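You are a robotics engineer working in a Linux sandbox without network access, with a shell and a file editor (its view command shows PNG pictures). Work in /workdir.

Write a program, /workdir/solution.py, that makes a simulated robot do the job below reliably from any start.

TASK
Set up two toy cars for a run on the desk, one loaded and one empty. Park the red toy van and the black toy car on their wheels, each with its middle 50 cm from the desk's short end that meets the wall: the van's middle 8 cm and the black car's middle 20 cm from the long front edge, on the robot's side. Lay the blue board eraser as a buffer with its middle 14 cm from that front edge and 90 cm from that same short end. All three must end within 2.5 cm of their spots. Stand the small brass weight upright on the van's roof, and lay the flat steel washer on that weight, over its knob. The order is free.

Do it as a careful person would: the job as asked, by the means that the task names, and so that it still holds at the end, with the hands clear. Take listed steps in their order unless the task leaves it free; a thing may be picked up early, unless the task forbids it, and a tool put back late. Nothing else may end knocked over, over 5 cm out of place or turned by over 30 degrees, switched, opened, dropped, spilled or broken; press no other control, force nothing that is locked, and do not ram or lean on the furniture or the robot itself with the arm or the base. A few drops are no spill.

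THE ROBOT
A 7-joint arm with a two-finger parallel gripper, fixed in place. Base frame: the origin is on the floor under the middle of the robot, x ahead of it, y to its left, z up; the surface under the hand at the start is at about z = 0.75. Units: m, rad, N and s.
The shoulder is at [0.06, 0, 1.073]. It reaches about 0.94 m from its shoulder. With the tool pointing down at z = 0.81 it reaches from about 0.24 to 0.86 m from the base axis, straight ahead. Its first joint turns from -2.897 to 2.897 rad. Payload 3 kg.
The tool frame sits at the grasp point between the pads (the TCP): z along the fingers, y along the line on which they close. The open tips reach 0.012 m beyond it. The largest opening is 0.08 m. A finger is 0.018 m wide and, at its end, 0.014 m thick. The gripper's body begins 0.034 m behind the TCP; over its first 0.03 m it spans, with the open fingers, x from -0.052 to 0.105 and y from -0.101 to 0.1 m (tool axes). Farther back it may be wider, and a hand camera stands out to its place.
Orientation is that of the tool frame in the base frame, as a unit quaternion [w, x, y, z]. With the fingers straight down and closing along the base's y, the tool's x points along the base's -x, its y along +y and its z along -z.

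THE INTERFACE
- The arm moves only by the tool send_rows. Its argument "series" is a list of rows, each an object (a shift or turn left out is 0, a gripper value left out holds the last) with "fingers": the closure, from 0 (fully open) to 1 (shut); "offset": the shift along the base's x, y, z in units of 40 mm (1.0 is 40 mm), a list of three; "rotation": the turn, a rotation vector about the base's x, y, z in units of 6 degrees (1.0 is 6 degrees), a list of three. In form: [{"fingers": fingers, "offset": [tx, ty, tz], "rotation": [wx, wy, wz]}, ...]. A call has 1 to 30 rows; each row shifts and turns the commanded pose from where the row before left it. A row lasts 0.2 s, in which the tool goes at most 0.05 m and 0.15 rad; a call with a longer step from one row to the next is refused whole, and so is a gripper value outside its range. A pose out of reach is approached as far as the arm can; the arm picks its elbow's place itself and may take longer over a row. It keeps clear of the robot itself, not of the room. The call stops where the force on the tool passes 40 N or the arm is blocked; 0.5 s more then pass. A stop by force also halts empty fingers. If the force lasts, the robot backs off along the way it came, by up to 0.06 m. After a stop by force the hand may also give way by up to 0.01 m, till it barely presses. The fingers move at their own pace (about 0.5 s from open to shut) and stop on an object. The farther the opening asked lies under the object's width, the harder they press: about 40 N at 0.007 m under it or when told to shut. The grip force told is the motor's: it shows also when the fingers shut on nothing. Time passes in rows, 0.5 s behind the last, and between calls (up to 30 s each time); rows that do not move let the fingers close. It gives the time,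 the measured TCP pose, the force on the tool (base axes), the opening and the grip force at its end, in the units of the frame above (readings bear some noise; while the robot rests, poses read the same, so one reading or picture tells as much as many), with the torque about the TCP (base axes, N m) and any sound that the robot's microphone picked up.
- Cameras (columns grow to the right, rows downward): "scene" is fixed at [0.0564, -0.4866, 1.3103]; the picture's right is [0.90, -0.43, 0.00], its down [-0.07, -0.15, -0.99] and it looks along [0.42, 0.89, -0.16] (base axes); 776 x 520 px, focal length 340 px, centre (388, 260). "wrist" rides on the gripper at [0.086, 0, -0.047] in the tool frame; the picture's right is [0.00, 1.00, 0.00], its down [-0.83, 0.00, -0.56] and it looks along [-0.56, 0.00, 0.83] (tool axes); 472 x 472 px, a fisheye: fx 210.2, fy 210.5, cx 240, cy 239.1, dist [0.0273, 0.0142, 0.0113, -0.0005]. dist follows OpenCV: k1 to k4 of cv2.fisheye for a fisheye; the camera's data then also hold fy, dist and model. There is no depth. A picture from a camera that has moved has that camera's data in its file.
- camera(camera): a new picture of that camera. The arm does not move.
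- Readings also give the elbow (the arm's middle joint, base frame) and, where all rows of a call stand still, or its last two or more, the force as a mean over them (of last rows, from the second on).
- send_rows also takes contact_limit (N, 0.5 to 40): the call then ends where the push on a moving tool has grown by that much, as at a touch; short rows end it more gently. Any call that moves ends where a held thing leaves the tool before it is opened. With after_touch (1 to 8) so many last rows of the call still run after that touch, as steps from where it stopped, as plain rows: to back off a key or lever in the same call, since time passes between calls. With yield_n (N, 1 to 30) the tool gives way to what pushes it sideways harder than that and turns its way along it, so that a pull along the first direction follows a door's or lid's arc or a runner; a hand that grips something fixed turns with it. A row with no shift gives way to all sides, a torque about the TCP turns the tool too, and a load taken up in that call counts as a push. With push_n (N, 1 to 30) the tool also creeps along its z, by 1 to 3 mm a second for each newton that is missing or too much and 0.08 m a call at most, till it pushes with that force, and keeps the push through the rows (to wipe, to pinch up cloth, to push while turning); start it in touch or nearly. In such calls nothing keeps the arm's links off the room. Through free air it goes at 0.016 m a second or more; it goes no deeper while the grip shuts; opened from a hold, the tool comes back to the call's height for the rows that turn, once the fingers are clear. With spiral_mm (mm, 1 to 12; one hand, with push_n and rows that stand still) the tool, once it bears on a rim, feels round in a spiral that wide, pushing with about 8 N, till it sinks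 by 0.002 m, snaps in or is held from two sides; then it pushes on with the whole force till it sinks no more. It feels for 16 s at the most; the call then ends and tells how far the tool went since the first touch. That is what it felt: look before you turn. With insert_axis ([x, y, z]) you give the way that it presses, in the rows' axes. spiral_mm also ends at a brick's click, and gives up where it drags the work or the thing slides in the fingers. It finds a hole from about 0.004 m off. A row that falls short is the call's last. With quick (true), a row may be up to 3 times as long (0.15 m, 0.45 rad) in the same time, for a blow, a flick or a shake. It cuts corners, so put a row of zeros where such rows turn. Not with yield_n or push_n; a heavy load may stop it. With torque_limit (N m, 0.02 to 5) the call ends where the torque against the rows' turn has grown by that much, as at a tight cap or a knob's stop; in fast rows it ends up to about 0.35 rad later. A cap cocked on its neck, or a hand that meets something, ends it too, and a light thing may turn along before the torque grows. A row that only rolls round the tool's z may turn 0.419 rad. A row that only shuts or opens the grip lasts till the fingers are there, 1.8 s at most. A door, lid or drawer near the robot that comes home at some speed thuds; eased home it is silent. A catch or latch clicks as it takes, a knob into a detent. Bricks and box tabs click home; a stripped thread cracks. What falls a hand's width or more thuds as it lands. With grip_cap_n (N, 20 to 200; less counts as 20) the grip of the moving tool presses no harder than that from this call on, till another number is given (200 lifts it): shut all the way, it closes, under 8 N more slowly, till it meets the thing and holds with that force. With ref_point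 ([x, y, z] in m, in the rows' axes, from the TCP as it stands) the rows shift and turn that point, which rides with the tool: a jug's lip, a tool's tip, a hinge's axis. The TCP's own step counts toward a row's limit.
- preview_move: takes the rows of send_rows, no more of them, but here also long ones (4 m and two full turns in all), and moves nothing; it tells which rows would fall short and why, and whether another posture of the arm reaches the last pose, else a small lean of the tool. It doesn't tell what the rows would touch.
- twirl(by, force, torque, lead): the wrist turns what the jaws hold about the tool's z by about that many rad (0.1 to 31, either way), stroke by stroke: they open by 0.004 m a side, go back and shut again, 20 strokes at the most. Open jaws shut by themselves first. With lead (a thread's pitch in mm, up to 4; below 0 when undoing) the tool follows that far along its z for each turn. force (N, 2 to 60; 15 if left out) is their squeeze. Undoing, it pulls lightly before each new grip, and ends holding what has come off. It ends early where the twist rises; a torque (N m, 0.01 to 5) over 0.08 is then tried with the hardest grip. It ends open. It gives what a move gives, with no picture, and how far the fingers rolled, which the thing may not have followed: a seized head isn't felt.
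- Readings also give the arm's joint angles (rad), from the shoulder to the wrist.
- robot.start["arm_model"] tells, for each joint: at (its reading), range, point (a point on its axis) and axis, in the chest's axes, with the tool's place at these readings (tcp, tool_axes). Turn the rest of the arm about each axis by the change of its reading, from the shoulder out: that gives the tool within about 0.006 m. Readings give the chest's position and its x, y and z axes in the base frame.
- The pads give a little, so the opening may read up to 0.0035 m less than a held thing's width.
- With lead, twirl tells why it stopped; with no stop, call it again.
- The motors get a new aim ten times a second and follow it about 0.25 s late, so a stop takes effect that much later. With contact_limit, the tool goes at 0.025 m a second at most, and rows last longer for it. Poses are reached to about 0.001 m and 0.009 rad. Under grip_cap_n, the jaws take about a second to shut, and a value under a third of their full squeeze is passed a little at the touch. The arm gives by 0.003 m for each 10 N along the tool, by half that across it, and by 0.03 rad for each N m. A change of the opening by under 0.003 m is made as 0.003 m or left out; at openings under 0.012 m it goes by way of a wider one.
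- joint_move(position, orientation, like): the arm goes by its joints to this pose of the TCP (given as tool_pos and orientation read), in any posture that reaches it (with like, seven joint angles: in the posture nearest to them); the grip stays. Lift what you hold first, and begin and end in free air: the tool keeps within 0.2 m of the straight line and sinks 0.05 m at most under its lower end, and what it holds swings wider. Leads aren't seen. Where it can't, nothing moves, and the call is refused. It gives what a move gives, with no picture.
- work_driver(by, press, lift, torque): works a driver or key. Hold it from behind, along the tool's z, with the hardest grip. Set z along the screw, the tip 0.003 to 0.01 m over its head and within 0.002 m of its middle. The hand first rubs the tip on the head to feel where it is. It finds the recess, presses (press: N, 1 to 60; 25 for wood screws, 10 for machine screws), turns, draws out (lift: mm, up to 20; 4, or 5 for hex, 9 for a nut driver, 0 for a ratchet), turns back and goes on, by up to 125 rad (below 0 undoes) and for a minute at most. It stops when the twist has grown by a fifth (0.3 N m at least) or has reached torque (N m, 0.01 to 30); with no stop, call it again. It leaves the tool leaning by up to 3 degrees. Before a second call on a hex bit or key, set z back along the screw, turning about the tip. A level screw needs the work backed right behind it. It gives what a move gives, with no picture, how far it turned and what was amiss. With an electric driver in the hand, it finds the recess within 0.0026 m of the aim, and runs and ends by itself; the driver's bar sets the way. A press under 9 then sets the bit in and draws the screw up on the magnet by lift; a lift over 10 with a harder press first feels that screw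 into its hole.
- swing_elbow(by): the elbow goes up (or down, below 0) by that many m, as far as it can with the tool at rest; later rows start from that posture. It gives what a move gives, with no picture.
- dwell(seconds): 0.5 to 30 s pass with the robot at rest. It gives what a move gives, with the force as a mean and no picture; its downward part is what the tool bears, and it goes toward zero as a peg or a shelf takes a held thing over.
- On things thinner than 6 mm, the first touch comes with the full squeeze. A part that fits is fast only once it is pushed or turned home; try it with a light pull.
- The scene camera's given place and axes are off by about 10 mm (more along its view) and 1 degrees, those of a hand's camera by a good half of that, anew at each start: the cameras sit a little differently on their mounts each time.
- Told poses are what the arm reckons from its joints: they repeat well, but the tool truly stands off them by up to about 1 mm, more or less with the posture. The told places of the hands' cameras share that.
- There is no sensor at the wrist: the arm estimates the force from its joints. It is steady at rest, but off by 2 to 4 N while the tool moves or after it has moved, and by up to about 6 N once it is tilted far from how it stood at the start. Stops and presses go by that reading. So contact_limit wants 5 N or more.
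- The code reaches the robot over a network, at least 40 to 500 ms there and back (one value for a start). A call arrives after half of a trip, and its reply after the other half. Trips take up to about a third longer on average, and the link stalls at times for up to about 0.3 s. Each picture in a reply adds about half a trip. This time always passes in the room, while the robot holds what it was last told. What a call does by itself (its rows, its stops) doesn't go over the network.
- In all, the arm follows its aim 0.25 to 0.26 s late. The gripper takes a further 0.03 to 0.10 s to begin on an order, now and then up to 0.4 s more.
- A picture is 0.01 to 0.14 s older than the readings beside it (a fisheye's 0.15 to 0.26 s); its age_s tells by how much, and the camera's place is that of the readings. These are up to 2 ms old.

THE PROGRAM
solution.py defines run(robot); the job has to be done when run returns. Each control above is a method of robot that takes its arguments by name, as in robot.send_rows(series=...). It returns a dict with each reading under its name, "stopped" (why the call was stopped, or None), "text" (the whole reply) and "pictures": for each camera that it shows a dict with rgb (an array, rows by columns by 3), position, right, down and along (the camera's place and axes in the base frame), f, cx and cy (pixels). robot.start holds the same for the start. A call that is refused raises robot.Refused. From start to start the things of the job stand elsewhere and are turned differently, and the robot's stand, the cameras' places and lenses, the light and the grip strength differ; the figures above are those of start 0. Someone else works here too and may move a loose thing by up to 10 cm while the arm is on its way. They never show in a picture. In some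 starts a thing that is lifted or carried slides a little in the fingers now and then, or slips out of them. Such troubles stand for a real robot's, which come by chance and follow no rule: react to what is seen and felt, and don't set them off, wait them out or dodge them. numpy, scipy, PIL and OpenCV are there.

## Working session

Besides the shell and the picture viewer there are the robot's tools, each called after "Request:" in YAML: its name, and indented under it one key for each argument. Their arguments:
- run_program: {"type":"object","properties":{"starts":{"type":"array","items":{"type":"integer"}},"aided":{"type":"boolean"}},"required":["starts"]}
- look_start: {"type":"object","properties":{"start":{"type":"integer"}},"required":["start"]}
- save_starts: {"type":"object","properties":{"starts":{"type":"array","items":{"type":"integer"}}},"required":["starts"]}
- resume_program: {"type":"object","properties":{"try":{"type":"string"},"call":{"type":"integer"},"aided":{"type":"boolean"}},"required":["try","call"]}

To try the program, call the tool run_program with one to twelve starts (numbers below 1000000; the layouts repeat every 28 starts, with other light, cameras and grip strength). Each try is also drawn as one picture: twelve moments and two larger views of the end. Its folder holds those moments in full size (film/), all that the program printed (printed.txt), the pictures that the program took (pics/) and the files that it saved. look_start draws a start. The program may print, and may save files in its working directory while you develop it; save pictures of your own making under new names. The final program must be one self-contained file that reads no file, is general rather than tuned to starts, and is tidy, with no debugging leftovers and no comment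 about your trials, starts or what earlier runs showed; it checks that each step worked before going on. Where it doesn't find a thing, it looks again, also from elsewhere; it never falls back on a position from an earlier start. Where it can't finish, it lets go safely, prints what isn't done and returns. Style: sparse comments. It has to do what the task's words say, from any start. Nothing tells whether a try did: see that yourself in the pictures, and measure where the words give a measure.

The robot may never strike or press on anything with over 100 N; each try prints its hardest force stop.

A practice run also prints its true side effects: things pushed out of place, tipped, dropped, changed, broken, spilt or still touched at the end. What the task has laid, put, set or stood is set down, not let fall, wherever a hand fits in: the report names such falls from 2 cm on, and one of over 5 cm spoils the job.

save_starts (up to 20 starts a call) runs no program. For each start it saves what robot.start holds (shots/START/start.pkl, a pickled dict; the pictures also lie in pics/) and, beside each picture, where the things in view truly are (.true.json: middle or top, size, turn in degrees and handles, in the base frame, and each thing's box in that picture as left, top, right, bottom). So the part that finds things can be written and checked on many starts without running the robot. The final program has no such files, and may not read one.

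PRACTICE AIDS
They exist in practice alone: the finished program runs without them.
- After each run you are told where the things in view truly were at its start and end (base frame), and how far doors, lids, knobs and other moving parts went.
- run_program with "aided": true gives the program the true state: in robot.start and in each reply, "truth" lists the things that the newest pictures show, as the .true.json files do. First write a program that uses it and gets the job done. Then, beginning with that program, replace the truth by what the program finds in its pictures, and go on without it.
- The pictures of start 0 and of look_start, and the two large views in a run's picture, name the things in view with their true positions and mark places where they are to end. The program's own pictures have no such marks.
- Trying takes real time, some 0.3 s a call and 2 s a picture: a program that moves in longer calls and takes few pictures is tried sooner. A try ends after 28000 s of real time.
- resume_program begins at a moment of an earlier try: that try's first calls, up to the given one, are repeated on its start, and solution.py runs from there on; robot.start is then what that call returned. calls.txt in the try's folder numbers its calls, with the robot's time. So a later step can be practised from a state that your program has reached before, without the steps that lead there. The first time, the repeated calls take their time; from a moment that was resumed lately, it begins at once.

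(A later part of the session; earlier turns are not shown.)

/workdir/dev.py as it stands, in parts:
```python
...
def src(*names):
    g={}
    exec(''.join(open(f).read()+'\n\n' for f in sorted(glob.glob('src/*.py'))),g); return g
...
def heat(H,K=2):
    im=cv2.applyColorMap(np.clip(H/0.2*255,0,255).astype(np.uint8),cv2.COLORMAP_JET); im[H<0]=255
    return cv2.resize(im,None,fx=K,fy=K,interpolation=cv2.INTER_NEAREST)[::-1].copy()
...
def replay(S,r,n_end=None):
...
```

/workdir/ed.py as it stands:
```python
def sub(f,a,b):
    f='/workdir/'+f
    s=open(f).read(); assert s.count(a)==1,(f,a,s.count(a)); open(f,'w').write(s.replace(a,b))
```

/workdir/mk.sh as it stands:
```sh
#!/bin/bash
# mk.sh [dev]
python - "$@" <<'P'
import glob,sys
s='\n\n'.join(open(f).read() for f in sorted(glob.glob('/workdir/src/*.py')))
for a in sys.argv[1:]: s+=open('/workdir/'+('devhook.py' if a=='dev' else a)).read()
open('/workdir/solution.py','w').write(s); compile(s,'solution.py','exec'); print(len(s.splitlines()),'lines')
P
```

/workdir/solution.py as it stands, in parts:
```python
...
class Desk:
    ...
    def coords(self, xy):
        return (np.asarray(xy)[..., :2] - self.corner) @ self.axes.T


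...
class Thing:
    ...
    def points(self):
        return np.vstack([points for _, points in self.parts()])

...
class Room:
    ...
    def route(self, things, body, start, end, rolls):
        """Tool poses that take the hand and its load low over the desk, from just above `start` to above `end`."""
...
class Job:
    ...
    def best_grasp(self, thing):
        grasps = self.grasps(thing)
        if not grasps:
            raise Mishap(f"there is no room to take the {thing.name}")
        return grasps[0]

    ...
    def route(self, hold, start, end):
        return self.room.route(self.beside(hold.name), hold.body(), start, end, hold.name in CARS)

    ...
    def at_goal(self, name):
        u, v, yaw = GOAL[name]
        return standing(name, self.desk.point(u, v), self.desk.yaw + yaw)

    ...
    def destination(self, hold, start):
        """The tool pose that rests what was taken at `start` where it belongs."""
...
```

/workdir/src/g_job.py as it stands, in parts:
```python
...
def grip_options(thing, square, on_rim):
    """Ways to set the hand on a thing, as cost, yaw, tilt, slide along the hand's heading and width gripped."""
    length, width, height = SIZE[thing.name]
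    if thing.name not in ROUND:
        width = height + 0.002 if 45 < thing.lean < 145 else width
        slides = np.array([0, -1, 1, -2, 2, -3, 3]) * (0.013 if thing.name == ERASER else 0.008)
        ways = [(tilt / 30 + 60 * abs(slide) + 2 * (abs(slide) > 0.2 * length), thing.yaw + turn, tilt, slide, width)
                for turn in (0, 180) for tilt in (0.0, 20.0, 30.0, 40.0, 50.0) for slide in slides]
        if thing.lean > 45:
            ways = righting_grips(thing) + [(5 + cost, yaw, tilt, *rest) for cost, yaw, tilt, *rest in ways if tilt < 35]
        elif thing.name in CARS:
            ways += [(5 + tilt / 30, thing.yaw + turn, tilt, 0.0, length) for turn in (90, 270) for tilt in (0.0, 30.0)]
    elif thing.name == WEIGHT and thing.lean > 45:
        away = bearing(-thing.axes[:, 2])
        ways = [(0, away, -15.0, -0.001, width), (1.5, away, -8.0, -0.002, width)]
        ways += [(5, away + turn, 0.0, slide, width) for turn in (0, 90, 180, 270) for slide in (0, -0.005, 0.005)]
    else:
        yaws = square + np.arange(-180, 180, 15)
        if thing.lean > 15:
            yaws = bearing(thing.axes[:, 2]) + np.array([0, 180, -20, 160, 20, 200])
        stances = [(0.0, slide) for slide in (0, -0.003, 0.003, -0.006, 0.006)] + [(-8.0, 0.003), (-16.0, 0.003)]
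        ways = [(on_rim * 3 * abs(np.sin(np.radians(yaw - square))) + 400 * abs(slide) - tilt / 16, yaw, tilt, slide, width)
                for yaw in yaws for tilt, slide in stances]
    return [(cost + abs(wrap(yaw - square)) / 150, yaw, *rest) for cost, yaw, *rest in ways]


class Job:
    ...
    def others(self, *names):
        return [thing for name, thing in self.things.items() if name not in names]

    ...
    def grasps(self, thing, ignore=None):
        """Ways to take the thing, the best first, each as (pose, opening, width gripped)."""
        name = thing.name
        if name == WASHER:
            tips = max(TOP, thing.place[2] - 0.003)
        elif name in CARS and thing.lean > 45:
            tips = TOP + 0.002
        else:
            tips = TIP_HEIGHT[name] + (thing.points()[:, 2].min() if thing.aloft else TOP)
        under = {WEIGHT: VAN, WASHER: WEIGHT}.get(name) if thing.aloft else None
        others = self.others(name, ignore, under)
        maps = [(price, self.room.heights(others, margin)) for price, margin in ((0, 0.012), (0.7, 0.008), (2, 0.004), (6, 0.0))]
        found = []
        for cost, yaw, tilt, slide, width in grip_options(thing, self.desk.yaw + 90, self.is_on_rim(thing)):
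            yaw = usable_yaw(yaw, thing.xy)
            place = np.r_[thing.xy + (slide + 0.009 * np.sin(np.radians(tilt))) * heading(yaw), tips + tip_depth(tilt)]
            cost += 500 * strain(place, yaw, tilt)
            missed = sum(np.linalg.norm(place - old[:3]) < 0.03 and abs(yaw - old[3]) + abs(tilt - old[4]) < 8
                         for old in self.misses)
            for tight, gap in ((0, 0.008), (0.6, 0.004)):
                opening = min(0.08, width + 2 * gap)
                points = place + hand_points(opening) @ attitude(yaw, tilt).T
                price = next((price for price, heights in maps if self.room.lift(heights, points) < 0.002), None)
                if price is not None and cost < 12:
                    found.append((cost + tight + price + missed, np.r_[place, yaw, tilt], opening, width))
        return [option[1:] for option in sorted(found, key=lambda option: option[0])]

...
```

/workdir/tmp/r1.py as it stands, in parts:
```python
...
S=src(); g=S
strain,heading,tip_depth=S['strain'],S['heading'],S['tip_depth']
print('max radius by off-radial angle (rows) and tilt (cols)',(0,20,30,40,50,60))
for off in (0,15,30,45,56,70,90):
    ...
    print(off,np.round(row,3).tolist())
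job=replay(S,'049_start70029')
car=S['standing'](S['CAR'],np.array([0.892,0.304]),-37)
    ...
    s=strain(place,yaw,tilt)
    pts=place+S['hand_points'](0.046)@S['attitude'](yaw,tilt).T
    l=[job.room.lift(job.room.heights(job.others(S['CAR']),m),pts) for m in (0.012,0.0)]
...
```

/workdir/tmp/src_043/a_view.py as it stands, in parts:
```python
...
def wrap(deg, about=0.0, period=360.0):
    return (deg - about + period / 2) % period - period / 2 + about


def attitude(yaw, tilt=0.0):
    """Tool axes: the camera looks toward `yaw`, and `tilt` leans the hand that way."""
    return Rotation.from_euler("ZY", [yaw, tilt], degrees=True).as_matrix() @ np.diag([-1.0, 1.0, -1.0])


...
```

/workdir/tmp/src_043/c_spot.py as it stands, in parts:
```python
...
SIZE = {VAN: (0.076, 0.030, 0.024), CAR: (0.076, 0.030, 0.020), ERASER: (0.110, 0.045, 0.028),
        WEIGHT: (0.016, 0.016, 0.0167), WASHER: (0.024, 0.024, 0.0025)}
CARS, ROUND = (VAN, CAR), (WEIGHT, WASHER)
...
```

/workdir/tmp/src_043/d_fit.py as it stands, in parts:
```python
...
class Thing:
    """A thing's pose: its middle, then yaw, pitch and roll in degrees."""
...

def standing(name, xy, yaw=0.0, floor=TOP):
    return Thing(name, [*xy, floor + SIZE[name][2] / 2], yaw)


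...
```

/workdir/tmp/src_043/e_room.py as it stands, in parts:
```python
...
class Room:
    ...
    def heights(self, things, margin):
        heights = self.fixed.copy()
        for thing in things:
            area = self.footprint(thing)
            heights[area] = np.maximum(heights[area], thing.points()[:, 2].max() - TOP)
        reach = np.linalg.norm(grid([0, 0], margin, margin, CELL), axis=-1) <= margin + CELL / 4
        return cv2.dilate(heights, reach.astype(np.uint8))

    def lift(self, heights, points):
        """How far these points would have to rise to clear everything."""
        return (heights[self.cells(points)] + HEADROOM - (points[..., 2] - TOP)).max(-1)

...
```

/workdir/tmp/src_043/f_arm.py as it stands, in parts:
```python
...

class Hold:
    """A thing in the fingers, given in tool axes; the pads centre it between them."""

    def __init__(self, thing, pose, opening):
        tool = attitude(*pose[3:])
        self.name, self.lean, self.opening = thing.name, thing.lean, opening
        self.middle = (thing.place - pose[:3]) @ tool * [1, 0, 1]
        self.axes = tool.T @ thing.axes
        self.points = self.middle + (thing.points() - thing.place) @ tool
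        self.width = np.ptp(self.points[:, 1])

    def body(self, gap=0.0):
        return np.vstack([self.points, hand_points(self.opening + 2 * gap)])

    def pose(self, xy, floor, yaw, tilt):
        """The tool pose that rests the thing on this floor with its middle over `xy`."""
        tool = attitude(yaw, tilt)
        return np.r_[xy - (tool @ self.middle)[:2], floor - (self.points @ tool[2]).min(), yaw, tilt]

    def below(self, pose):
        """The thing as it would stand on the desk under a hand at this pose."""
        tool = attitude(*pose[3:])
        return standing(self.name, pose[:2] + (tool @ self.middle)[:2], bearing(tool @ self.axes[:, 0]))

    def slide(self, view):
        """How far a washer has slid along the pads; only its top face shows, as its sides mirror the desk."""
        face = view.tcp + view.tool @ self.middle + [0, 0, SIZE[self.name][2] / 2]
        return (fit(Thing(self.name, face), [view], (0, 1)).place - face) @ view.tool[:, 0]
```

View /workdir/tmp/w.png

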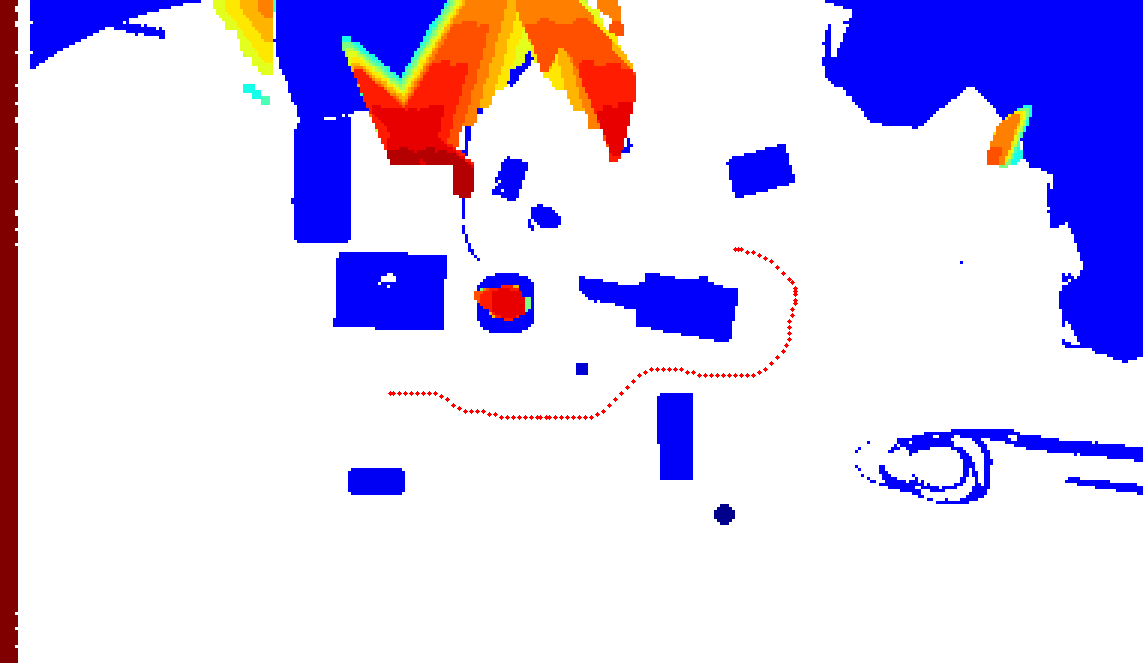

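```bash
cd /workdir && cat > tmp/r2.py <<'E'
import sys; sys.path.insert(0,'.')
from dev import *
S=src(); g=S
strain,heading,tip_depth=S['strain'],S['heading'],S['tip_depth']
print('max radius by off-radial angle (rows) and tilt (cols)',(0,20,30,40,50,60))
for off in (-25,0,15,30,45,56,70,90):
    row=[]
    for tilt in (0,20,30,40,50,60):
        rs=np.arange(0.6,1.2,0.002)
        P=np.c_[rs,0*rs,0*rs+0.753+tip_depth(tilt)]
        row.append(rs[strain(P,180-off,tilt)==0].max())
    print(off,np.round(row,3).tolist())
job=replay(S,'049_start70029')
car=S['standing'](S['CAR'],np.array([0.892,0.304]),-37)
for skew in (0,15,30,40):
  for tilt in (30,35,40,50):
    for slide in (0,0.012):
        yaw=143+skew
        place=np.r_[car.xy+(0.009*np.sin(np.radians(tilt)))*heading(yaw)+slide*heading(143),0.753+tip_depth(tilt)]
        s=strain(place,yaw,tilt)
        pts=place+S['hand_points'](0.07)@S['attitude'](yaw,tilt).T
        l=[job.room.lift(job.room.heights(job.others(S['CAR']),m),pts) for m in (0.012,0.0)]
        print(skew,tilt,slide,round(float(s),4),np.round(l,4).tolist())
E
python tmp/r2.py; cat exp_5.py; cat devhook.py; sed -n 1,80p src/d_fit.py
```

```text
max radius by off-radial angle (rows) and tilt (cols) (0, 20, 30, 40, 50, 60)


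import pickle as _pk
def _job(robot, name):
    r = robot.send_rows(series=[{}]); robot.start = r
    job = Job(robot); robot.job = job
    D = _pk.load(open('/workdir/runs/%s/dev.pkl' % name, 'rb'))
    job.arm.mount[:] = D['mount']; job.arm.shifts = [D['shift']] * 12
    job.desk = Desk(*D['desk'])
    room = job.room = Room.__new__(Room); room.desk = job.desk
    room.points = grid(job.desk.point(0.76, 0.28), 0.76, 0.44, CELL, job.desk.yaw)
    room.origin = job.desk.coords(room.points[0, 0]); room.u, room.v = np.moveaxis(job.desk.coords(room.points), -1, 0); room.fixed = D['fixed']
    for u in (0.5, 0.9): job.overlook(job.desk.point(u, 0.14), job.desk.yaw + 90)
    _sync(job); return job
def _sync(job):
    for n in ORDER:
        T = _spy.T[_NAMES[n]]; job.things[n] = Thing(n, T['centre'], T['yaw'] * (n not in ROUND))
def _state(job, tag):
    job.let_go(); job.overlook(job.desk.point(0.55, 0.14), job.desk.yaw + 90); s = tag
    for n in ORDER:
        T = _spy.T[_NAMES[n]]; s += ' %s(%.3f %.3f z%.0f t%d)' % (n[:3], *job.desk.coords(T['centre']), (T['centre'][2] - TOP) * 1000, T['tilt'])
    print('  ##', s, 't%.0f' % _spy.last['time_s'])

def _stage(job, name, options, lean=None):
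    global grip_options
    t = job.examine(name); old = grip_options; ways = options(t)
    if not ways: return
    grip_options = lambda th, sq, rim: ways
    TIP_HEIGHT[name], keep = 0.005, TIP_HEIGHT[name]; job.is_still = lambda *a: True
    try: hold = job.pick(t)
    finally: grip_options = old; TIP_HEIGHT[name] = keep; del job.is_still
    hold.lean = 90; job.shaken.add(name); job.put_aside(hold); job.handled = None
def _tip(job, name):
    if name == CAR: job.put_aside(job.pick(job.examine(name)))
    _stage(job, name, lambda t: [(0, wrap(t.yaw + 90, job.desk.yaw + 90, 180), -25.0, 0.0, 0.076)] * (t.lean < 10))
def _roof(job, name):
    _stage(job, name, lambda t: [(0, bearing(t.axes[:2, 2]), -10.0, 0.0, 0.076)] * (100 < t.lean < 130))
def run(robot):
    job = Job(robot); job.learn_desk()
    k = job.things[VAN].xy[1] > 0.174
    for f, *a in [(_tip, VAN), (_roof, VAN)][:1 + k] + [(_tip, CAR)]:
        try: f(job, *a)
        except Mishap as e: print('  ## mess failed', e); job.let_go()
        _state(job, 'MESS')
    job.work(); _state(job, 'END'); print('left', set(ORDER) - job.done); job.let_go()


import sys as _sys, pickle as _pickle, traceback as _tb, time as _time
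_real_run = run
_NAMES = {'red van':'red toy van','black car':'black toy car','eraser':'board eraser','brass weight':'twenty gram weight','washer':'washer'}
class _Spy:
    def __init__(s, robot):
        s._r = robot; s.start = robot.start; s.Refused = robot.Refused; s.log = []; s.T = {}; s.last = robot.start; s.n = 0; s.job = None; s.maxf = 0
        for t in robot.start.get('truth', []): s.T[t['name']] = t
    def __getattr__(s, k):
        f = getattr(s._r, k)
        def g(**kw):
            r = f(**kw); s.n += 1
            for t in r.get('truth', []): s.T[t['name']] = t
            if k == 'camera':
                st = [x.name for x in _tb.extract_stack() if x.name in _TR]
                a = s.job.arm
                s.log.append(dict(tag='/'.join(st[-3:]), pic=r['pictures']['wrist'], truth=r.get('truth', []), all=dict(s.T), pos=s.last['tool_pos'], quat=s.last['orientation'], w=s.last['gripper_width'], yaw=a.yaw, tilt=a.tilt, call=s.n, t=s.last['time_s']))
            elif 'tool_pos' in r:
                q0 = s.last['joint angles']; q1 = r['joint angles']; s.last = r
                if (abs(q0[2]) > 1.4 or abs(q0[4]) > 1.8) != (abs(q1[2]) > 1.4 or abs(q1[4]) > 1.8): print('      WOUND#%d' % s.n, k, r['tool_pos'], r['joint angles'], [x.name for x in _tb.extract_stack() if x.name in _TR][-2:])
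                if r['stopped'] and 'as much as was asked' not in r['stopped']: print('      stop#%d' % s.n, r['stopped'][:90], r['tool_pos'], r['wrist_force'], r['gripper_width'])
                elif r['stopped']: print('      touch#%d' % s.n, [x.name for x in _tb.extract_stack() if x.name in _TR][-1:], 'z%.1f' % ((r['tool_pos'][2] - TOP) * 1000), r['wrist_force'])
                if 'out of reach' in r['text'] and k == 'send_rows': print('      REACH#%d' % s.n, r['tool_pos'], r['joint angles'])
                for key in r:
                    if 'sound' in key or 'hear' in key: print('      SOUND#%d' % s.n, r[key])
            return r
        return g
_TR = 'learn_desk survey find examine sight pick carry set_down release put_aside park load_van crown_weight thread let_go right recheck glance'.split()
def _fmt(x):
    if isinstance(x, Thing):
        s = '%s(%.4f %.4f %.4f y%.0f l%.0f s%.2f)' % (x.name, *x.place, x.yaw, x.lean, x.score)
        T = _spy.T.get(_NAMES[x.name])
        if T: s += '[err %s y%.0f tl%d]' % (np.round((x.place - T['centre']) * 1000, 1), wrap(x.yaw - T['yaw']) * (x.name not in ROUND), T['tilt'])
        return s
    if isinstance(x, np.ndarray): return np.array2string(x, precision=4, suppress_small=True) if x.size < 7 else ''
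    if isinstance(x, (list, tuple)): return '' if len(x) and isinstance(x[0], View) else '(' + ' '.join(map(_fmt, x[:3])) + ')'
    if isinstance(x, View): return ''
    if isinstance(x, Hold): return x.name
    return '%.4g' % x if isinstance(x, float) else str(x)
def _trace(k):
    f = getattr(Job, k)
    def g(self, *a, **kw):
        _spy.job = self; n = _spy.n
        try: r = f(self, *a, **kw)
        except Exception as e:
            print('  #%d-%d %s %s RAISED %r' % (n, _spy.n, k, _fmt(a[0]) if a else '', e)); raise
        r2 = r
        if isinstance(r, Hold): r2 = r.middle
        if k == 'is_still' and r or k == 'search' and r and len(a) > 2 and np.linalg.norm(r.xy - a[2]) < 0.015: return r
        print('  #%d-%d t%.0f p%d %s %s -> %s | %s w%.4f' % (n, _spy.n, _spy.last['time_s'], len(_spy.log), k, (a[0].name if isinstance(a[0], (Thing, Hold)) else _fmt(a[0])) if a else '', _fmt(r2), _fmt(self.arm.pose) if k in ('pick', 'carry', 'release') else '', self.arm.opening), '%.0fN' % self.arm.reading['finger_force'] if k in ('pick', 'carry') else '')
        return r
    setattr(Job, k, g)
for _k in 'learn_desk search find sight pick carry release put_aside is_still'.split():
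    if hasattr(Job, _k): _trace(_k)
_seat = Hold.slide
def _s2(self, view):
    r = _seat(self, view); T = _spy.T.get('washer'); print('      slide %.1f mid' % (r * 1000), np.round(self.middle * 1000, 1), T and np.round((T['centre'] - view.tcp) @ view.tool * 1000, 1)); return r
Hold.slide = _s2
_lg = Job.let_go
def _l2(self):
    if _sys.exc_info()[0] not in (None, Mishap): print(_tb.format_exc())
    _lg(self)
Job.let_go = _l2
_wk = Job.work
def _w2(self):
    try: _wk(self)
    except Exception: print('  ' + _tb.format_exc().replace('\n', '\n  ')); raise
Job.work = _w2
_route = Room.route
def _r2(self, *a):
    W = _route(self, *a); uv = self.desk.coords(W[:, :2]); w = W - [0, 0, a[2][2], 0, 0]
    if 'in_the_way' in [x.name for x in _tb.extract_stack()]: return W
    print('      route', ' '.join('(%.2f %.2f h%.0f y%.0f)' % (*uv[i], w[i, 2] * 1000, w[i, 3]) for i in np.linspace(0, len(w) - 1, 7).astype(int)), 'maxlift %.0f n%d' % (w[:, 2].max() * 1000, (w[:, 2] > CARRY + 0.004).sum())); return W
Room.route = _r2
def run(robot):
    global _spy
    _spy = _Spy(robot); o = _sys.stdout; _sys.stdout = open('out.txt', 'w'); t = _time.process_time()
    try: _real_run(_spy)
    except Exception: print(_tb.format_exc())
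    finally:
        j = _spy.job
        _sys.stdout.close(); _sys.stdout = o
        if j is not None and j.desk is not None:
            _pickle.dump(dict(log=_spy.log, mount=j.arm.mount, shift=np.median(j.arm.shifts[:12], 0), desk=(j.desk.corner, j.desk.yaw), fixed=j.room and j.room.fixed), open('dev.pkl', 'wb'))
        L = open('out.txt').read().splitlines()
        print(' / '.join(l for l in L if not l.startswith(' '))[-300:], 't%.0f calls %d pics %d cpu %.0f' % (_spy.last['time_s'], _spy.n, len(_spy.log), _time.process_time() - t))
def disc(radius, z):
    return lifted(radius * heading(np.arange(0, 360, 12)).T, z)


def slab(length, width, radius, z, shift=0.0):
    core = np.array([length / 2 - radius, width / 2 - radius])
    rim = heading(np.arange(0.1, 360, 14.99)).T
    sides = corners(np.linspace(-core[0], core[0], 9), [-width / 2, width / 2], [0])[:, :2]
    ends = corners([-length / 2, length / 2], np.linspace(-core[1], core[1], 5), [0])[:, :2]
    return lifted(np.vstack([np.sign(rim) * core + radius * rim, sides, ends]) + [shift, 0], z)


# Convex parts about each thing's middle; -1 marks a hole.
SHAPE = {
    VAN: [(1, np.vstack([slab(0.073, 0.0255, 0.007, -0.009), slab(0.0755, 0.029, 0.007, -0.0037),
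                         slab(0.036, 0.018, 0.003, 0.0115, -0.0135)]))],
    CAR: [(1, np.vstack([slab(0.074, 0.0273, 0.006, -0.007), slab(0.071, 0.0273, 0.006, 0.004),
                         slab(0.020, 0.020, 0.003, 0.0095)]))],
    ERASER: [(1, np.vstack([slab(0.109, 0.044, 0.002, -0.014), slab(0.109, 0.043, 0.006, 0.010)]))],
    WEIGHT: [(1, np.vstack([disc(0.0076, -0.0083), disc(0.0076, 0.002), disc(0.003, 0.0035)])),
             (1, np.vstack([disc(0.0035, 0.005), disc(0.0052, 0.0067), disc(0.0035, 0.0084)]))],
    WASHER: [(1, np.vstack([disc(0.0119, -0.00125), disc(0.0119, 0.00125)])), (-1, disc(0.0062, 0.0006))],
}


class Thing:
    """A thing's pose: its middle, then yaw, pitch and roll in degrees."""

    def __init__(self, name, place, yaw=0.0, pitch=0.0, roll=0.0, score=0.0):
        self.name, self.score = name, score
        self.place = np.array(place, float)
        self.yaw, self.pitch, self.roll = yaw, pitch, roll
        self.axes = Rotation.from_euler("ZYX", [yaw, pitch, roll], degrees=True).as_matrix()
        self.xy = self.place[:2]
        self.lean = float(np.degrees(np.arccos(np.clip(self.axes[2, 2], -1, 1))))
        self.aloft = bool(self.place[2] > TOP + 0.02)

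    def parts(self):
        return [(sign, self.place + points @ self.axes.T) for sign, points in SHAPE[self.name]]

    def points(self):
        return np.vstack([points for _, points in self.parts()])

    def distance(self, other):
        return np.linalg.norm(self.xy - other.xy)

    def is_near(self, other):
        """The same place, as far as a search by colour can tell; glare or a load may hide one end."""
        across = abs((self.xy - other.xy) @ heading(other.yaw + 90))
        return across < 0.015 and self.distance(other) < max(0.015, SIZE[self.name][0] / 3)


def standing(name, xy, yaw=0.0, floor=TOP):
    return Thing(name, [*xy, floor + SIZE[name][2] / 2], yaw)


def toppled(name, xy, *angles):
    return Thing(name, [*xy, TOP - Thing(name, np.zeros(3), *angles).points()[:, 2].min()], *angles)


def best_of(things):
    return max(things, key=lambda thing: thing.score)


def silhouette(view, name):
    """High on the thing and low on what lies around it."""
    if name == WEIGHT:
        return likeness(view, name)
    if name == WASHER:
        return ramp(-view.red - view.yellow, -0.15, 0.5)
    return np.maximum(ramp(0.5 * np.abs(view.red) - view.yellow, 0.05, 0.4), ramp(view.light, -0.5, -1.0))


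def outline(view, points):
    """Evenly spaced pixels on a convex part's outline, their outward directions and the outline's length."""
    hull = cv2.convexHull(view.project(points))[:, 0]
    hull = np.vstack([hull, hull[:1]])
    run = np.r_[0, np.cumsum(np.linalg.norm(np.diff(hull, axis=0), axis=1))]
    marks = np.linspace(0, run[-1], 64, endpoint=False)
    line = np.stack([np.interp(marks, run, hull[:, k]) for k in (0, 1)], 1)Traceback (most recent call last):
  File "/workdir/tmp/r2.py", line 11, in <module>
    row.append(rs[strain(P,180-off,tilt)==0].max())
               ~~~~~~~~~~~~~~~~~~~~~~~~~~~~~~~~~^^
    return umr_maximum(a, axis, None, out, keepdims, initial, where)
ValueError: zero-size array to reduction operation maximum which has no identity
```

```bash
cd /workdir && sed -i 's/for off in (-25,0,/for off in (-24,0,/' tmp/r2.py && python tmp/r2.py; sed -n 80,200p src/d_fit.py
```

```text
max radius by off-radial angle (rows) and tilt (cols) (0, 20, 30, 40, 50, 60)
    line = np.stack([np.interp(marks, run, hull[:, k]) for k in (0, 1)], 1)
    tangent = np.roll(line, -1, 0) - np.roll(line, 1, 0)
    return line, tangent[:, ::-1] * [1, -1] / np.maximum(np.linalg.norm(tangent, axis=1), 1e-6)[:, None], run[-1]


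def outline_contrast(view, image, thing, swell=0.0):
    """How sharply the picture changes across the thing's outline."""
    parts = [(sign, *outline(view, points)) for sign, points in thing.parts()]
    total = weight = 0
    for sign, line, outward, length in parts:
        shown = np.full(len(line), length)
        for _, other, normals, _ in parts:
            if other is not line and sign > 0:
                shown *= ramp((line @ normals.T - (other * normals).sum(1)).max(1), -1.0, 1.0)
        px = line + (np.array([-4, -2, -1, 1, 2, 4]) + sign * swell)[:, None, None] * outward
        values = ndimage.map_coordinates(image, [px[..., 1], px[..., 0]], order=1, cval=np.nan)
        total += sign * shown @ np.nan_to_num(np.array([1, 2, 3, -3, -2, -1]) / 6 @ values)
        weight += shown.sum()
    return total / weight


def fit(guess, views, free):
    """Move the guess till its outline lies on the pictures' edges; `free` picks from x, y, z, yaw, pitch, roll."""
    images = [np.where(v.clear > 0, silhouette(v, guess.name), np.nan) for v in views]
    start = np.r_[guess.place, guess.yaw, guess.pitch, guess.roll]
    units = np.diag([0.001, 0.001, 0.001, 3.0, 4.0, 4.0])[list(free)]

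    def posed(x, score=0.0):
        state = start + x[:-1] @ units
        return Thing(guess.name, state[:3], *state[3:], score)

    def cost(x):
        thing = posed(x)
        return 0.01 * x[-1] ** 2 - np.mean([outline_contrast(v, image, thing, x[-1]) for v, image in zip(views, images)])

    seeds = [np.r_[a, b, np.zeros(len(free) - 1)] for a in range(-6, 7, 2) for b in range(-6, 7, 2)]
    x = min(seeds, key=cost)
    for size in (1.5, 0.7):
        simplex = np.vstack([x, x + size * np.eye(len(x))])
        best = minimize(cost, x, method="Nelder-Mead", options=dict(initial_simplex=simplex, xatol=0.03, fatol=1e-4))
        x = best.x
    return posed(x, -best.fun)


def mean_over(name, views, thing, xs, ys, z):
    """How well a patch, given in the thing's own axes, has the colour of `name`."""
    points = thing.place + corners(xs, ys, [z])[None] @ thing.axes.T
    return float(np.mean([v.sample(likeness(v, name), points) for v in views]))


def shows_brass(views, thing, z):
    return mean_over(WEIGHT, views, thing, [-0.002, 0.002], [-0.002, 0.002], z) > 0.5


def facing(van, views):
    """The same van with its yaw toward its bonnet: the windscreen is neither red nor brass."""
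    ahead, behind = (sum(mean_over(name, views, van, s * np.linspace(0.005, 0.013, 5), [-0.005, 0, 0.005], 0.009)
                         for name in (VAN, WEIGHT)) for s in (1, -1))
    return van if ahead < behind else fit(standing(VAN, van.xy, van.yaw + 180), views, (0, 1, 3))


def posture(car, views):
    """The same car on its wheels, a side or its roof, as its outline from both flanks has it."""
    rests = [(0, 114), (0, -114), (12 * (car.name == CAR), 180)]
    guesses = [car] + [toppled(car.name, car.xy, car.yaw + turn, *rest) for turn in (0, 180) for rest in rests]
    return best_of(fit(guess, views, (0, 1, 3)) for guess in guesses)


def is_over(block, xy, margin=0.0):
    return bool(block) and all(np.abs((xy - block.xy) @ block.axes[:2, :2]) < np.array(SIZE[block.name][:2]) / 2 + margin)


def measure(guess, views, van):
    """The pose that best explains close pictures of a thing near the guess."""
    name, xy = guess.name, guess.xy
    if name == WASHER:
        poses = [fit(standing(name, xy), views[:1], (0, 1))]
        if len(views) > 1:
            leans = ((0, 0), (25, 0), (-25, 0), (0, 25), (0, -25))
            free = best_of(fit(Thing(name, [*xy, TOP + z], 0, *lean), views, (0, 1, 2, 4, 5))
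                           for z in (0.005, 0.022, 0.036) for lean in leans)
            poses = [free] if free.place[2] > TOP + 0.004 else poses
    elif name == WEIGHT:
        floor = TOP + SIZE[VAN][2] * is_over(van, xy)
        upright = fit(standing(name, xy, 0, floor), views, (0, 1))
        lying = best_of(fit(Thing(name, [*xy, floor + 0.008], turn, 90), views, (0, 1, 3)) for turn in range(0, 360, 45))
        # A circle suits a lying weight fairly well, too.
        poses = [lying if lying.score > 0.8 * upright.score else upright]
    else:
        poses = [fit(standing(name, xy + shift * heading(guess.yaw), guess.yaw + turn), views, (0, 1, 3))
                 for shift in np.linspace(-0.25, 0.25, 5) * SIZE[name][0] for turn in (-6, 0, 6)]
    return facing(best_of(poses), views) if name == VAN else best_of(poses)Traceback (most recent call last):
  File "/workdir/tmp/r2.py", line 11, in <module>
    row.append(rs[strain(P,180-off,tilt)==0].max())
               ~~~~~~~~~~~~~~~~~~~~~~~~~~~~~~~~~^^
    return umr_maximum(a, axis, None, out, keepdims, initial, where)
ValueError: zero-size array to reduction operation maximum which has no identity
```

```bash
cd /workdir && sed -i 's/for off in (-24,0,/for off in (0,/' tmp/r2.py && python tmp/r2.py
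```

```text
max radius by off-radial angle (rows) and tilt (cols) (0, 20, 30, 40, 50, 60)
0 [0.848, 0.906, 0.926, 0.938, 0.94, 0.934]
15 [0.848, 0.904, 0.924, 0.936, 0.94, 0.938]
30 [0.848, 0.898, 0.916, 0.928, 0.936, 0.938]
45 [0.848, 0.89, 0.904, 0.914, 0.92, 0.924]
56 [0.848, 0.88, 0.892, 0.9, 0.904, 0.904]
70 [0.848, 0.866, 0.872, 0.874, 0.874, 0.87]
90 [0.848, 0.844, 0.838, 0.83, 0.82, 0.81]
0 30 0 0.0465 [0.0056, -0.0003]
0 30 0.012 0.0408 [0.0056, -0.0085]
0 35 0 0.0419 [0.007, 0.0035]
0 35 0.012 0.0362 [0.007, -0.0022]
0 40 0 0.0381 [0.0086, 0.0075]
0 40 0.012 0.0326 [0.0086, 0.0043]
0 50 0 0.0333 [0.0179, 0.0179]
0 50 0.012 0.028 [0.0179, 0.0179]
15 30 0 0.0294 [-0.0085, -0.0163]
15 30 0.012 0.0234 [-0.0054, -0.0085]
15 35 0 0.0228 [-0.0022, -0.0148]
15 35 0.012 0.0169 [-0.0022, -0.0022]
15 40 0 0.0174 [0.0043, 0.0043]
15 40 0.012 0.0116 [0.0043, 0.0043]
15 50 0 0.0099 [0.0179, 0.0179]
15 50 0.012 0.0042 [0.0179, 0.0179]
30 30 0 0.0178 [-0.0085, -0.0323]
30 30 0.012 0.0117 [-0.0085, -0.0323]
30 35 0 0.0104 [-0.0022, -0.0332]
30 35 0.012 0.0043 [-0.0022, -0.0332]
30 40 0 0.0046 [0.0043, -0.0302]
30 40 0.012 0.0 [0.0043, 0.0043]
30 50 0 0.0 [0.0179, -0.0111]
30 50 0.012 0.0 [0.0179, 0.0179]
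40 30 0 0.0132 [-0.0085, -0.0323]
40 30 0.012 0.0069 [-0.0085, -0.0475]
40 35 0 0.0057 [-0.0022, -0.0391]
40 35 0.012 0.0 [-0.0022, -0.0391]
40 40 0 0.0002 [0.0043, -0.0302]
40 40 0.012 0.0 [0.0043, -0.0302]
40 50 0 0.0 [0.0179, -0.0111]
40 50 0.012 0.0 [0.0179, -0.0111]
```

```bash
cd /workdir && rm -rf tmp/src_049 && cp -r src tmp/src_049 && cat ed.py && grep -n "def wrap" -A4 src/*.py && python - <<'E'
from ed import sub
sub('src/g_job.py','''            ways += [(5 + tilt / 30, thing.yaw + turn, tilt, 0.0, length) for turn in (90, 270) for tilt in (0.0, 30.0)]
''','''            ways += [(5 + tilt / 30, thing.yaw + turn, tilt, 0.0, length) for turn in (90, 270) for tilt in (0.0, 30.0)]
            # Far out, the hand may only reach a car askew.
            ways += [(3 + tilt / 30 + 60 * slide, thing.yaw + turn, tilt, slide, width)
                     for turn in (-30, 30, 150, 210) for tilt in (30.0, 35.0, 40.0) for slide in (0.0, 0.008, 0.016, 0.022)]
''')
sub('src/g_job.py','''                opening = min(0.08, width + 2 * gap)
''','''                opening = min(0.08, width + 2 * gap + SIZE[name][0] * abs(np.sin(np.radians(skew(thing, yaw)))))
''')
sub('src/f_arm.py','''class Hold:
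    """A thing in the fingers, given in tool axes; the pads centre it between them."""

    def __init__(self, thing, pose, opening):
        tool = attitude(*pose[3:])
''','''def skew(thing, yaw):
    """The angle by which a car on its wheels swivels as the fingers close on it."""
    return wrap(yaw - thing.yaw, period=90) * (thing.name in CARS and thing.lean < 14)


class Hold:
    """A thing in the fingers, given in tool axes; the pads centre and square it between them."""

    def __init__(self, thing, pose, opening):
        tool = attitude(*pose[3:])
        thing = Thing(thing.name, thing.place, thing.yaw + skew(thing, pose[3]), thing.pitch, thing.roll)
''')
E
cat > exp_9.py <<'E'


_whole = run
def run(robot):
    r = robot.send_rows(series=[{}]); r['pictures'] = robot.camera(camera='wrist')['pictures']; robot.start = r
    _whole(robot)
E
awk 'length>130' src/*.py; ./mk.sh exp_9.py dev; cat show.sh
```

```text
def sub(f,a,b):
    f='/workdir/'+f
    s=open(f).read(); assert s.count(a)==1,(f,a,s.count(a)); open(f,'w').write(s.replace(a,b))
src/a_view.py:25:def wrap(deg, about=0.0, period=360.0):
src/a_view.py-26-    return (deg - about + period / 2) % period - period / 2 + about
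src/a_view.py-27-
src/a_view.py-28-
src/a_view.py-29-def attitude(yaw, tilt=0.0):
1492 lines
#!/bin/bash
grep -v "route\|release\|touch#\|carry.*None\|search.*err \[ *-\?[0-3]\.\|search eraser\|put_aside\|slide -\?0\.\|sight.*err \[ *-\?[01]\.[0-9]* *-\?[01]\.[0-9]* *-\?[012]\.[0-9 ]*\] y-\?[0-2] tl[0-9]\]\|pick.*N$" "$@" | sed 's/ |  w0.0[78][0-9]* *$//' | cut -c1-175
```

Request:
resume_program:
  try: "049_start70029"
  call: 136
  aided: true

```text
start 70029: the program ran to its end; ended at 272 s after 2 calls; force stops 0; side effects: none; picture: runs/050_start70029/film.png
truly, at the start (base frame, m): red toy van middle [0.559, 0.163, 0.764], turned 45.0 degrees; oak desk middle [0.787, 0.384, 0.375], turned 45.0 degrees; black toy car middle [0.827, 0.353, 0.762], turned -17.0 degrees; board eraser middle [0.39, 0.348, 0.764], turned 45.0 degrees; twenty gram weight middle [0.585, 0.378, 0.758], turned -83.0 degrees; washer middle [0.58, 0.106, 0.751], turned -51.0 degrees; microphone mute key middle [0.575, 0.511, 0.925], slid to -0.0 (shut 0.0, open 0.002); microphone head middle [0.575, 0.511, 0.87], turned to -0.0 degrees (shut 0.0, open 35.0); kit leaflet middle [0.478, 0.633, 0.751], its own corners [[0.489, 0.543, 0.75], [0.567, 0.614, 0.751], [0.468, 0.724, 0.75], [0.39, 0.653, 0.75]], 100% lying open; desk microphone middle [0.575, 0.511, 0.8], turned 45.0 degrees
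truly, at the end (base frame, m): red toy van middle [0.284, 0.468, 0.764], turned -46.0 degrees; oak desk middle [0.787, 0.384, 0.375], turned 45.0 degrees; black toy car middle [0.892, 0.304, 0.762], turned -37.0 degrees; board eraser middle [0.609, 0.224, 0.764], turned 45.0 degrees; twenty gram weight middle [0.585, 0.378, 0.758], turned -83.0 degrees; washer middle [0.58, 0.106, 0.751], turned -51.0 degrees; microphone mute key middle [0.575, 0.511, 0.925], slid to -0.0 (shut 0.0, open 0.002); microphone head middle [0.575, 0.511, 0.87], turned to -0.0 degrees (shut 0.0, open 35.0); blue toy car middle [0.685, 0.42, 0.762], turned -56.0 degrees; desk microphone middle [0.575, 0.511, 0.8], turned 45.0 degrees; portable drive middle [0.742, 0.335, 0.761], turned 124.0 degrees; white bottle cap middle [0.69, 0.548, 0.76], turned 45.0 degrees; microphone cord middle [0.653, 0.645, 0.781]; paper scrap middle [0.698, 0.627, 0.751], its own corners [[0.679, 0.596, 0.751], [0.734, 0.622, 0.751], [0.717, 0.658, 0.751], [0.662, 0.632, 0.75]], 100% lying open; kit leaflet middle [0.478, 0.633, 0.751], its own corners [[0.489, 0.543, 0.75], [0.567, 0.614, 0.751], [0.468, 0.724, 0.75], [0.39, 0.653, 0.75]], 100% lying open; red van front left wheel middle [0.308, 0.458, 0.756], turned to 30.8 degrees (shut 0.0, open 360.0)
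truly, parts that move: microphone mute key slides from 0 (shut) to 2 (open) mm: -0 at the start, -0 to -0 on the way, -0 at the end; microphone head turns from 0 (shut) to 35 (open) degrees: -0 at the start, -0 to -0 on the way, -0 at the end; top left desk drawer slides from 0 (shut) to 400 (open) mm: 0 at the start, 0 to 0 on the way, 0 at the end; monitor screen turns from 0 (shut) to 15 (open) degrees: -0 at the start, -0 to -0 on the way, -0 at the end; top right desk drawer slides from 0 (shut) to 400 (open) mm: 0 at the start, 0 to 0 on the way, 0 at the end; middle right desk drawer slides from 0 (shut) to 400 (open) mm: 0 at the start, 0 to 0 on the way, 0 at the end; red van front left wheel turns from 0 (shut) to 360 (open) degrees: 30.8 at the start, 30.8 to 30.8 on the way, 30.8 at the end
Traceback (most recent call last): / AttributeError: 'NoneType' object has no attribute 'arm' /  t272 calls 2 pics 0 cpu 0
```

```bash
cd /workdir && sed -i "s/r\['pictures'\] = robot.camera(/r['pictures'] = getattr(robot, '_r').camera(/" exp_9.py && ./mk.sh exp_9.py dev
```

```text
1492 lines
```

Request:
resume_program:
  try: "049_start70029"
  call: 136
  aided: true

```text
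start 70029: the program ran to its end; ended at 844 s after 280 calls; force stops 0; side effects: none; picture: runs/051_start70029/film.png
truly, at the start (base frame, m): red toy van middle [0.559, 0.163, 0.764], turned 45.0 degrees; oak desk middle [0.787, 0.384, 0.375], turned 45.0 degrees; black toy car middle [0.827, 0.353, 0.762], turned -17.0 degrees; board eraser middle [0.39, 0.348, 0.764], turned 45.0 degrees; twenty gram weight middle [0.585, 0.378, 0.758], turned -83.0 degrees; washer middle [0.58, 0.106, 0.751], turned -51.0 degrees; microphone mute key middle [0.575, 0.511, 0.925], slid to -0.0 (shut 0.0, open 0.002); microphone head middle [0.575, 0.511, 0.87], turned to -0.0 degrees (shut 0.0, open 35.0); kit leaflet middle [0.478, 0.633, 0.751], its own corners [[0.489, 0.543, 0.75], [0.567, 0.614, 0.751], [0.468, 0.724, 0.75], [0.39, 0.653, 0.75]], 100% lying open; desk microphone middle [0.575, 0.511, 0.8], turned 45.0 degrees
truly, at the end (base frame, m): red toy van middle [0.284, 0.467, 0.764], turned -46.0 degrees; oak desk middle [0.787, 0.384, 0.375], turned 45.0 degrees; black toy car middle [0.935, 0.272, 0.762], turned -36.0 degrees; board eraser middle [0.609, 0.224, 0.764], turned 45.0 degrees; twenty gram weight middle [0.277, 0.477, 0.782], turned -84.0 degrees; washer middle [0.276, 0.477, 0.785], turned -54.0 degrees; microphone mute key middle [0.575, 0.511, 0.925], slid to -0.0 (shut 0.0, open 0.002); microphone head middle [0.575, 0.511, 0.87], turned to -0.0 degrees (shut 0.0, open 35.0); kit leaflet middle [0.478, 0.633, 0.751], its own corners [[0.489, 0.543, 0.75], [0.567, 0.614, 0.751], [0.468, 0.724, 0.75], [0.39, 0.653, 0.75]], 100% lying open; desk microphone middle [0.575, 0.511, 0.8], turned 45.0 degrees; phone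 home key middle [0.468, 0.751, 0.761], slid to -0.0 (shut 0.0, open 0.002); open bead bag middle [0.335, 0.853, 0.759]; top right desk drawer middle [0.508, 0.444, 0.614], slid to 0.0 (shut 0.0, open 0.4); pen middle [0.524, 0.781, 0.765], turned 48.0 degrees
truly, parts that move: microphone mute key slides from 0 (shut) to 2 (open) mm: -0 at the start, -0 to -0 on the way, -0 at the end; microphone head turns from 0 (shut) to 35 (open) degrees: -0 at the start, -0 to -0 on the way, -0 at the end; red van front left wheel turns from 0 (shut) to 360 (open) degrees: 30.8 at the start, 30.8 to 33.6 on the way, 33.6 at the end; red van rear left wheel turns from 0 (shut) to 360 (open) degrees: -4.5 at the start, -4.5 to -4.5 on the way, -4.5 at the end; top right desk drawer slides from 0 (shut) to 400 (open) mm: 0 at the start, 0 to 0 on the way, 0 at the end; top left desk drawer slides from 0 (shut) to 400 (open) mm: 0 at the start, 0 to 0 on the way, 0 at the end; phone home key slides from 0 (shut) to 2 (open) mm: -0 at the start, -0 to -0 on the way, -0 at the end; monitor screen turns from 0 (shut) to 15 (open) degrees: -0 at the start, -0 to -0 on the way, -0 at the end
lack car / black car: there is no way to look at the black car / black car: there is no way to look at the black car / black car: there is no way to look at the black car / black car: there is no way to look at the black car / black car: there is no way to look at the black car / Not done: black car t844 calls 279 pics 61 cpu 70
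```

```bash
cd /workdir && ls runs/051_start70029 && grep -n "black car\|REACH\|stop#\|touch#\|route" runs/051_start70029/out.txt | cut -c1-220 | head -50
```

```text
calls.txt
dev.pkl
film
film.png
out.txt
pics
printed.txt
solution.py
3:  #46-46 t333 p14 search black car -> black car(0.8900 0.3028 0.7600 y-38 l0 s0.66)[err [-2.  -1.2 -2. ] y-1 tl0] |  w0.0799 
8:  #58-58 t380 p17 search black car -> None |  w0.0799 
9:  #58-64 t392 p19 find black car -> None |  w0.0799 
12:  #75-75 t411 p22 sight black car -> black car(0.8906 0.3036 0.7600 y-37 l0 s0.70)[err [-1.4 -0.4 -2. ] y-0 tl0] |  w0.0799 
13:  #75-82 pick black car(0.8906 0.3036 0.7600 y-37 l0 s0.70)[err [-44.4  31.6  -2. ] y-1 tl0] RAISED Mishap('the fingers did not get the black car')
14:black car: the fingers did not get the black car
15:  #87-87 t429 p24 search black car -> black car(0.9330 0.2724 0.7600 y-30 l0 s0.76)[err [-2.   0.4 -2. ] y6 tl0] |  w0.0796 
16:  #90-90 sight black car(0.9330 0.2724 0.7600 y-30 l0 s0.71)[err [-2.   0.4 -2. ] y6 tl0] RAISED Mishap('there is no way to look at the black car')
17:black car: there is no way to look at the black car
18:  #99-99 sight black car(0.9330 0.2724 0.7600 y-30 l0 s0.71)[err [-2.   0.4 -2. ] y6 tl0] RAISED Mishap('there is no way to look at the black car')
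19:black car: there is no way to look at the black car
20:  #108-108 sight black car(0.9330 0.2724 0.7600 y-30 l0 s0.72)[err [-2.   0.4 -2. ] y6 tl0] RAISED Mishap('there is no way to look at the black car')
21:black car: there is no way to look at the black car
22:  #117-117 sight black car(0.9344 0.2710 0.7600 y-30 l0 s0.72)[err [-0.6 -1.  -2. ] y6 tl0] RAISED Mishap('there is no way to look at the black car')
23:black car: there is no way to look at the black car
24:  #126-126 sight black car(0.9330 0.2724 0.7600 y-30 l0 s0.71)[err [-2.   0.4 -2. ] y6 tl0] RAISED Mishap('there is no way to look at the black car')
25:black car: there is no way to look at the black car
26:  #135-135 sight black car(0.9330 0.2724 0.7600 y-30 l0 s0.71)[err [-2.   0.4 -2. ] y6 tl0] RAISED Mishap('there is no way to look at the black car')
27:black car: there is no way to look at the black car
28:  #144-144 sight black car(0.9330 0.2724 0.7600 y-30 l0 s0.72)[err [-2.   0.4 -2. ] y6 tl0] RAISED Mishap('there is no way to look at the black car')
29:black car: there is no way to look at the black car
30:  #153-153 sight black car(0.9344 0.2710 0.7600 y-30 l0 s0.72)[err [-0.6 -1.  -2. ] y6 tl0] RAISED Mishap('there is no way to look at the black car')
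31:black car: there is no way to look at the black car
32:  #162-162 sight black car(0.9330 0.2724 0.7600 y-30 l0 s0.71)[err [-2.   0.4 -2. ] y6 tl0] RAISED Mishap('there is no way to look at the black car')
33:black car: there is no way to look at the black car
34:  #171-171 sight black car(0.9330 0.2724 0.7600 y-30 l0 s0.71)[err [-2.   0.4 -2. ] y6 tl0] RAISED Mishap('there is no way to look at the black car')
35:black car: there is no way to look at the black car
38:      route (0.77 0.23 h12 y45) (0.73 0.19 h12 y45) (0.67 0.14 h12 y45) (0.61 0.14 h12 y45) (0.56 0.14 h12 y45) (0.50 0.13 h18 y45) (0.49 0.08 h29 y44) maxlift 29 n8
40:      touch#193 ['set_down'] z38.4 [1.1, -1.0, 1.8]
44:      touch#212 ['pick'] z12.3 [0.4, -2.1, 2.8]
46:      route (0.96 0.04 h12 y45) (0.96 0.04 h12 y45) (0.96 0.05 h12 y45) (0.97 0.07 h12 y45) (0.98 0.08 h12 y45) (0.99 0.08 h12 y45) (1.00 0.08 h12 y45) maxlift 12 n0
52:      touch#236 ['pick'] z12.3 [-0.7, -2.0, 4.2]
54:      route (1.00 0.08 h12 y45) (0.97 0.18 h12 y45) (0.88 0.23 h12 y45) (0.77 0.15 h12 y45) (0.66 0.13 h12 y45) (0.55 0.13 h12 y45) (0.49 0.08 h47 y43) maxlift 47 n9
63:Not done: black car
```

```bash
cd /workdir && rm -rf src && cp -r tmp/src_049 src && ./mk.sh && cmp solution.py good_049.py && cat > tmp/r3.py <<'E'
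import sys; sys.path.insert(0,'.')
from dev import *
S=src()
job=replay(S,'049_start70029'); job.misses=[]
import pickle; pickle.dump((job.room.fixed,job.desk.corner,job.desk.yaw),open('tmp/room70029.pkl','wb'))
c=job.things[S['CAR']]=S['standing'](S['CAR'],np.array([0.827,0.353]),-17)
job.things[S['VAN']]=job.at_goal(S['VAN']); job.things[S['ERASER']]=job.at_goal(S['ERASER'])
start,op,w=job.best_grasp(c); hold=S['Hold'](c,start,w)
poses=job.route(hold,start,job.destination(hold,start))
np.set_printoptions(precision=3)
print(start,op); print(np.c_[poses,np.linalg.norm(poses[:,:2],axis=1)][:22])
K=12
H=job.room.heights(job.others(S['CAR']),0)
im=heat(H,K); n=im.shape[0]
px=lambda xy: ((job.desk.coords(xy)-job.room.origin)/0.004*K+K/2)*[1,-1]+[0,n]
for i,p in enumerate(poses[:24:3]):
    pts=p[:3]+hold.points@S['attitude'](*p[3:]).T
    cv2.polylines(im,[cv2.convexHull(px(pts).astype(np.int32))],True,(0,0,255) if p[2]>start[2]+0.02 else (0,160,0),1)
cv2.polylines(im,[cv2.convexHull(px(S['standing'](S['CAR'],np.array([0.892,0.304]),-37).points()).astype(np.int32))],True,(0,0,0),2)
for r in (0.85,0.9,0.94):
    cv2.polylines(im,[px(r*S['heading'](np.arange(0,45,0.5)).T).astype(np.int32)],False,(128,128,128),1)
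x,y=px(np.array([0.82,0.3])).astype(int)
cv2.imwrite('tmp/w.png',im[y-400:y+400,x-450:x+450])
E
python tmp/r3.py
```

```text
1390 lines
[  0.838   0.35    0.768 163.     30.   ] 0.038
[[  0.838   0.35    0.78  163.     30.      0.908]
 [  0.84    0.348   0.78  163.     30.      0.909]
 [  0.842   0.342   0.78  163.     30.      0.909]
 [  0.846   0.335   0.779 163.     30.      0.909]
 [  0.847   0.325   0.778 163.     30.      0.908]
 [  0.851   0.318   0.777 163.     30.      0.908]
 [  0.855   0.31    0.777 163.     30.      0.909]
 [  0.859   0.302   0.777 163.     30.      0.91 ]
 [  0.862   0.295   0.777 163.     30.      0.911]
 [  0.864   0.285   0.777 163.     30.      0.91 ]
 [  0.866   0.276   0.777 163.     30.      0.909]
 [  0.864   0.267   0.777 163.     30.      0.904]
 [  0.862   0.261   0.777 158.     30.      0.901]
 [  0.858   0.257   0.777 153.     30.      0.896]
 [  0.855   0.253   0.777 148.     30.      0.891]
 [  0.849   0.248   0.777 148.     30.      0.884]
 [  0.845   0.244   0.777 143.     30.      0.88 ]
 [  0.841   0.24    0.777 138.     30.      0.875]
 [  0.838   0.237   0.777 133.     30.      0.87 ]
 [  0.83    0.233   0.777 133.     30.      0.862]
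 [  0.823   0.229   0.777 133.     30.      0.854]
 [  0.815   0.225   0.777 133.     30.      0.846]]
```

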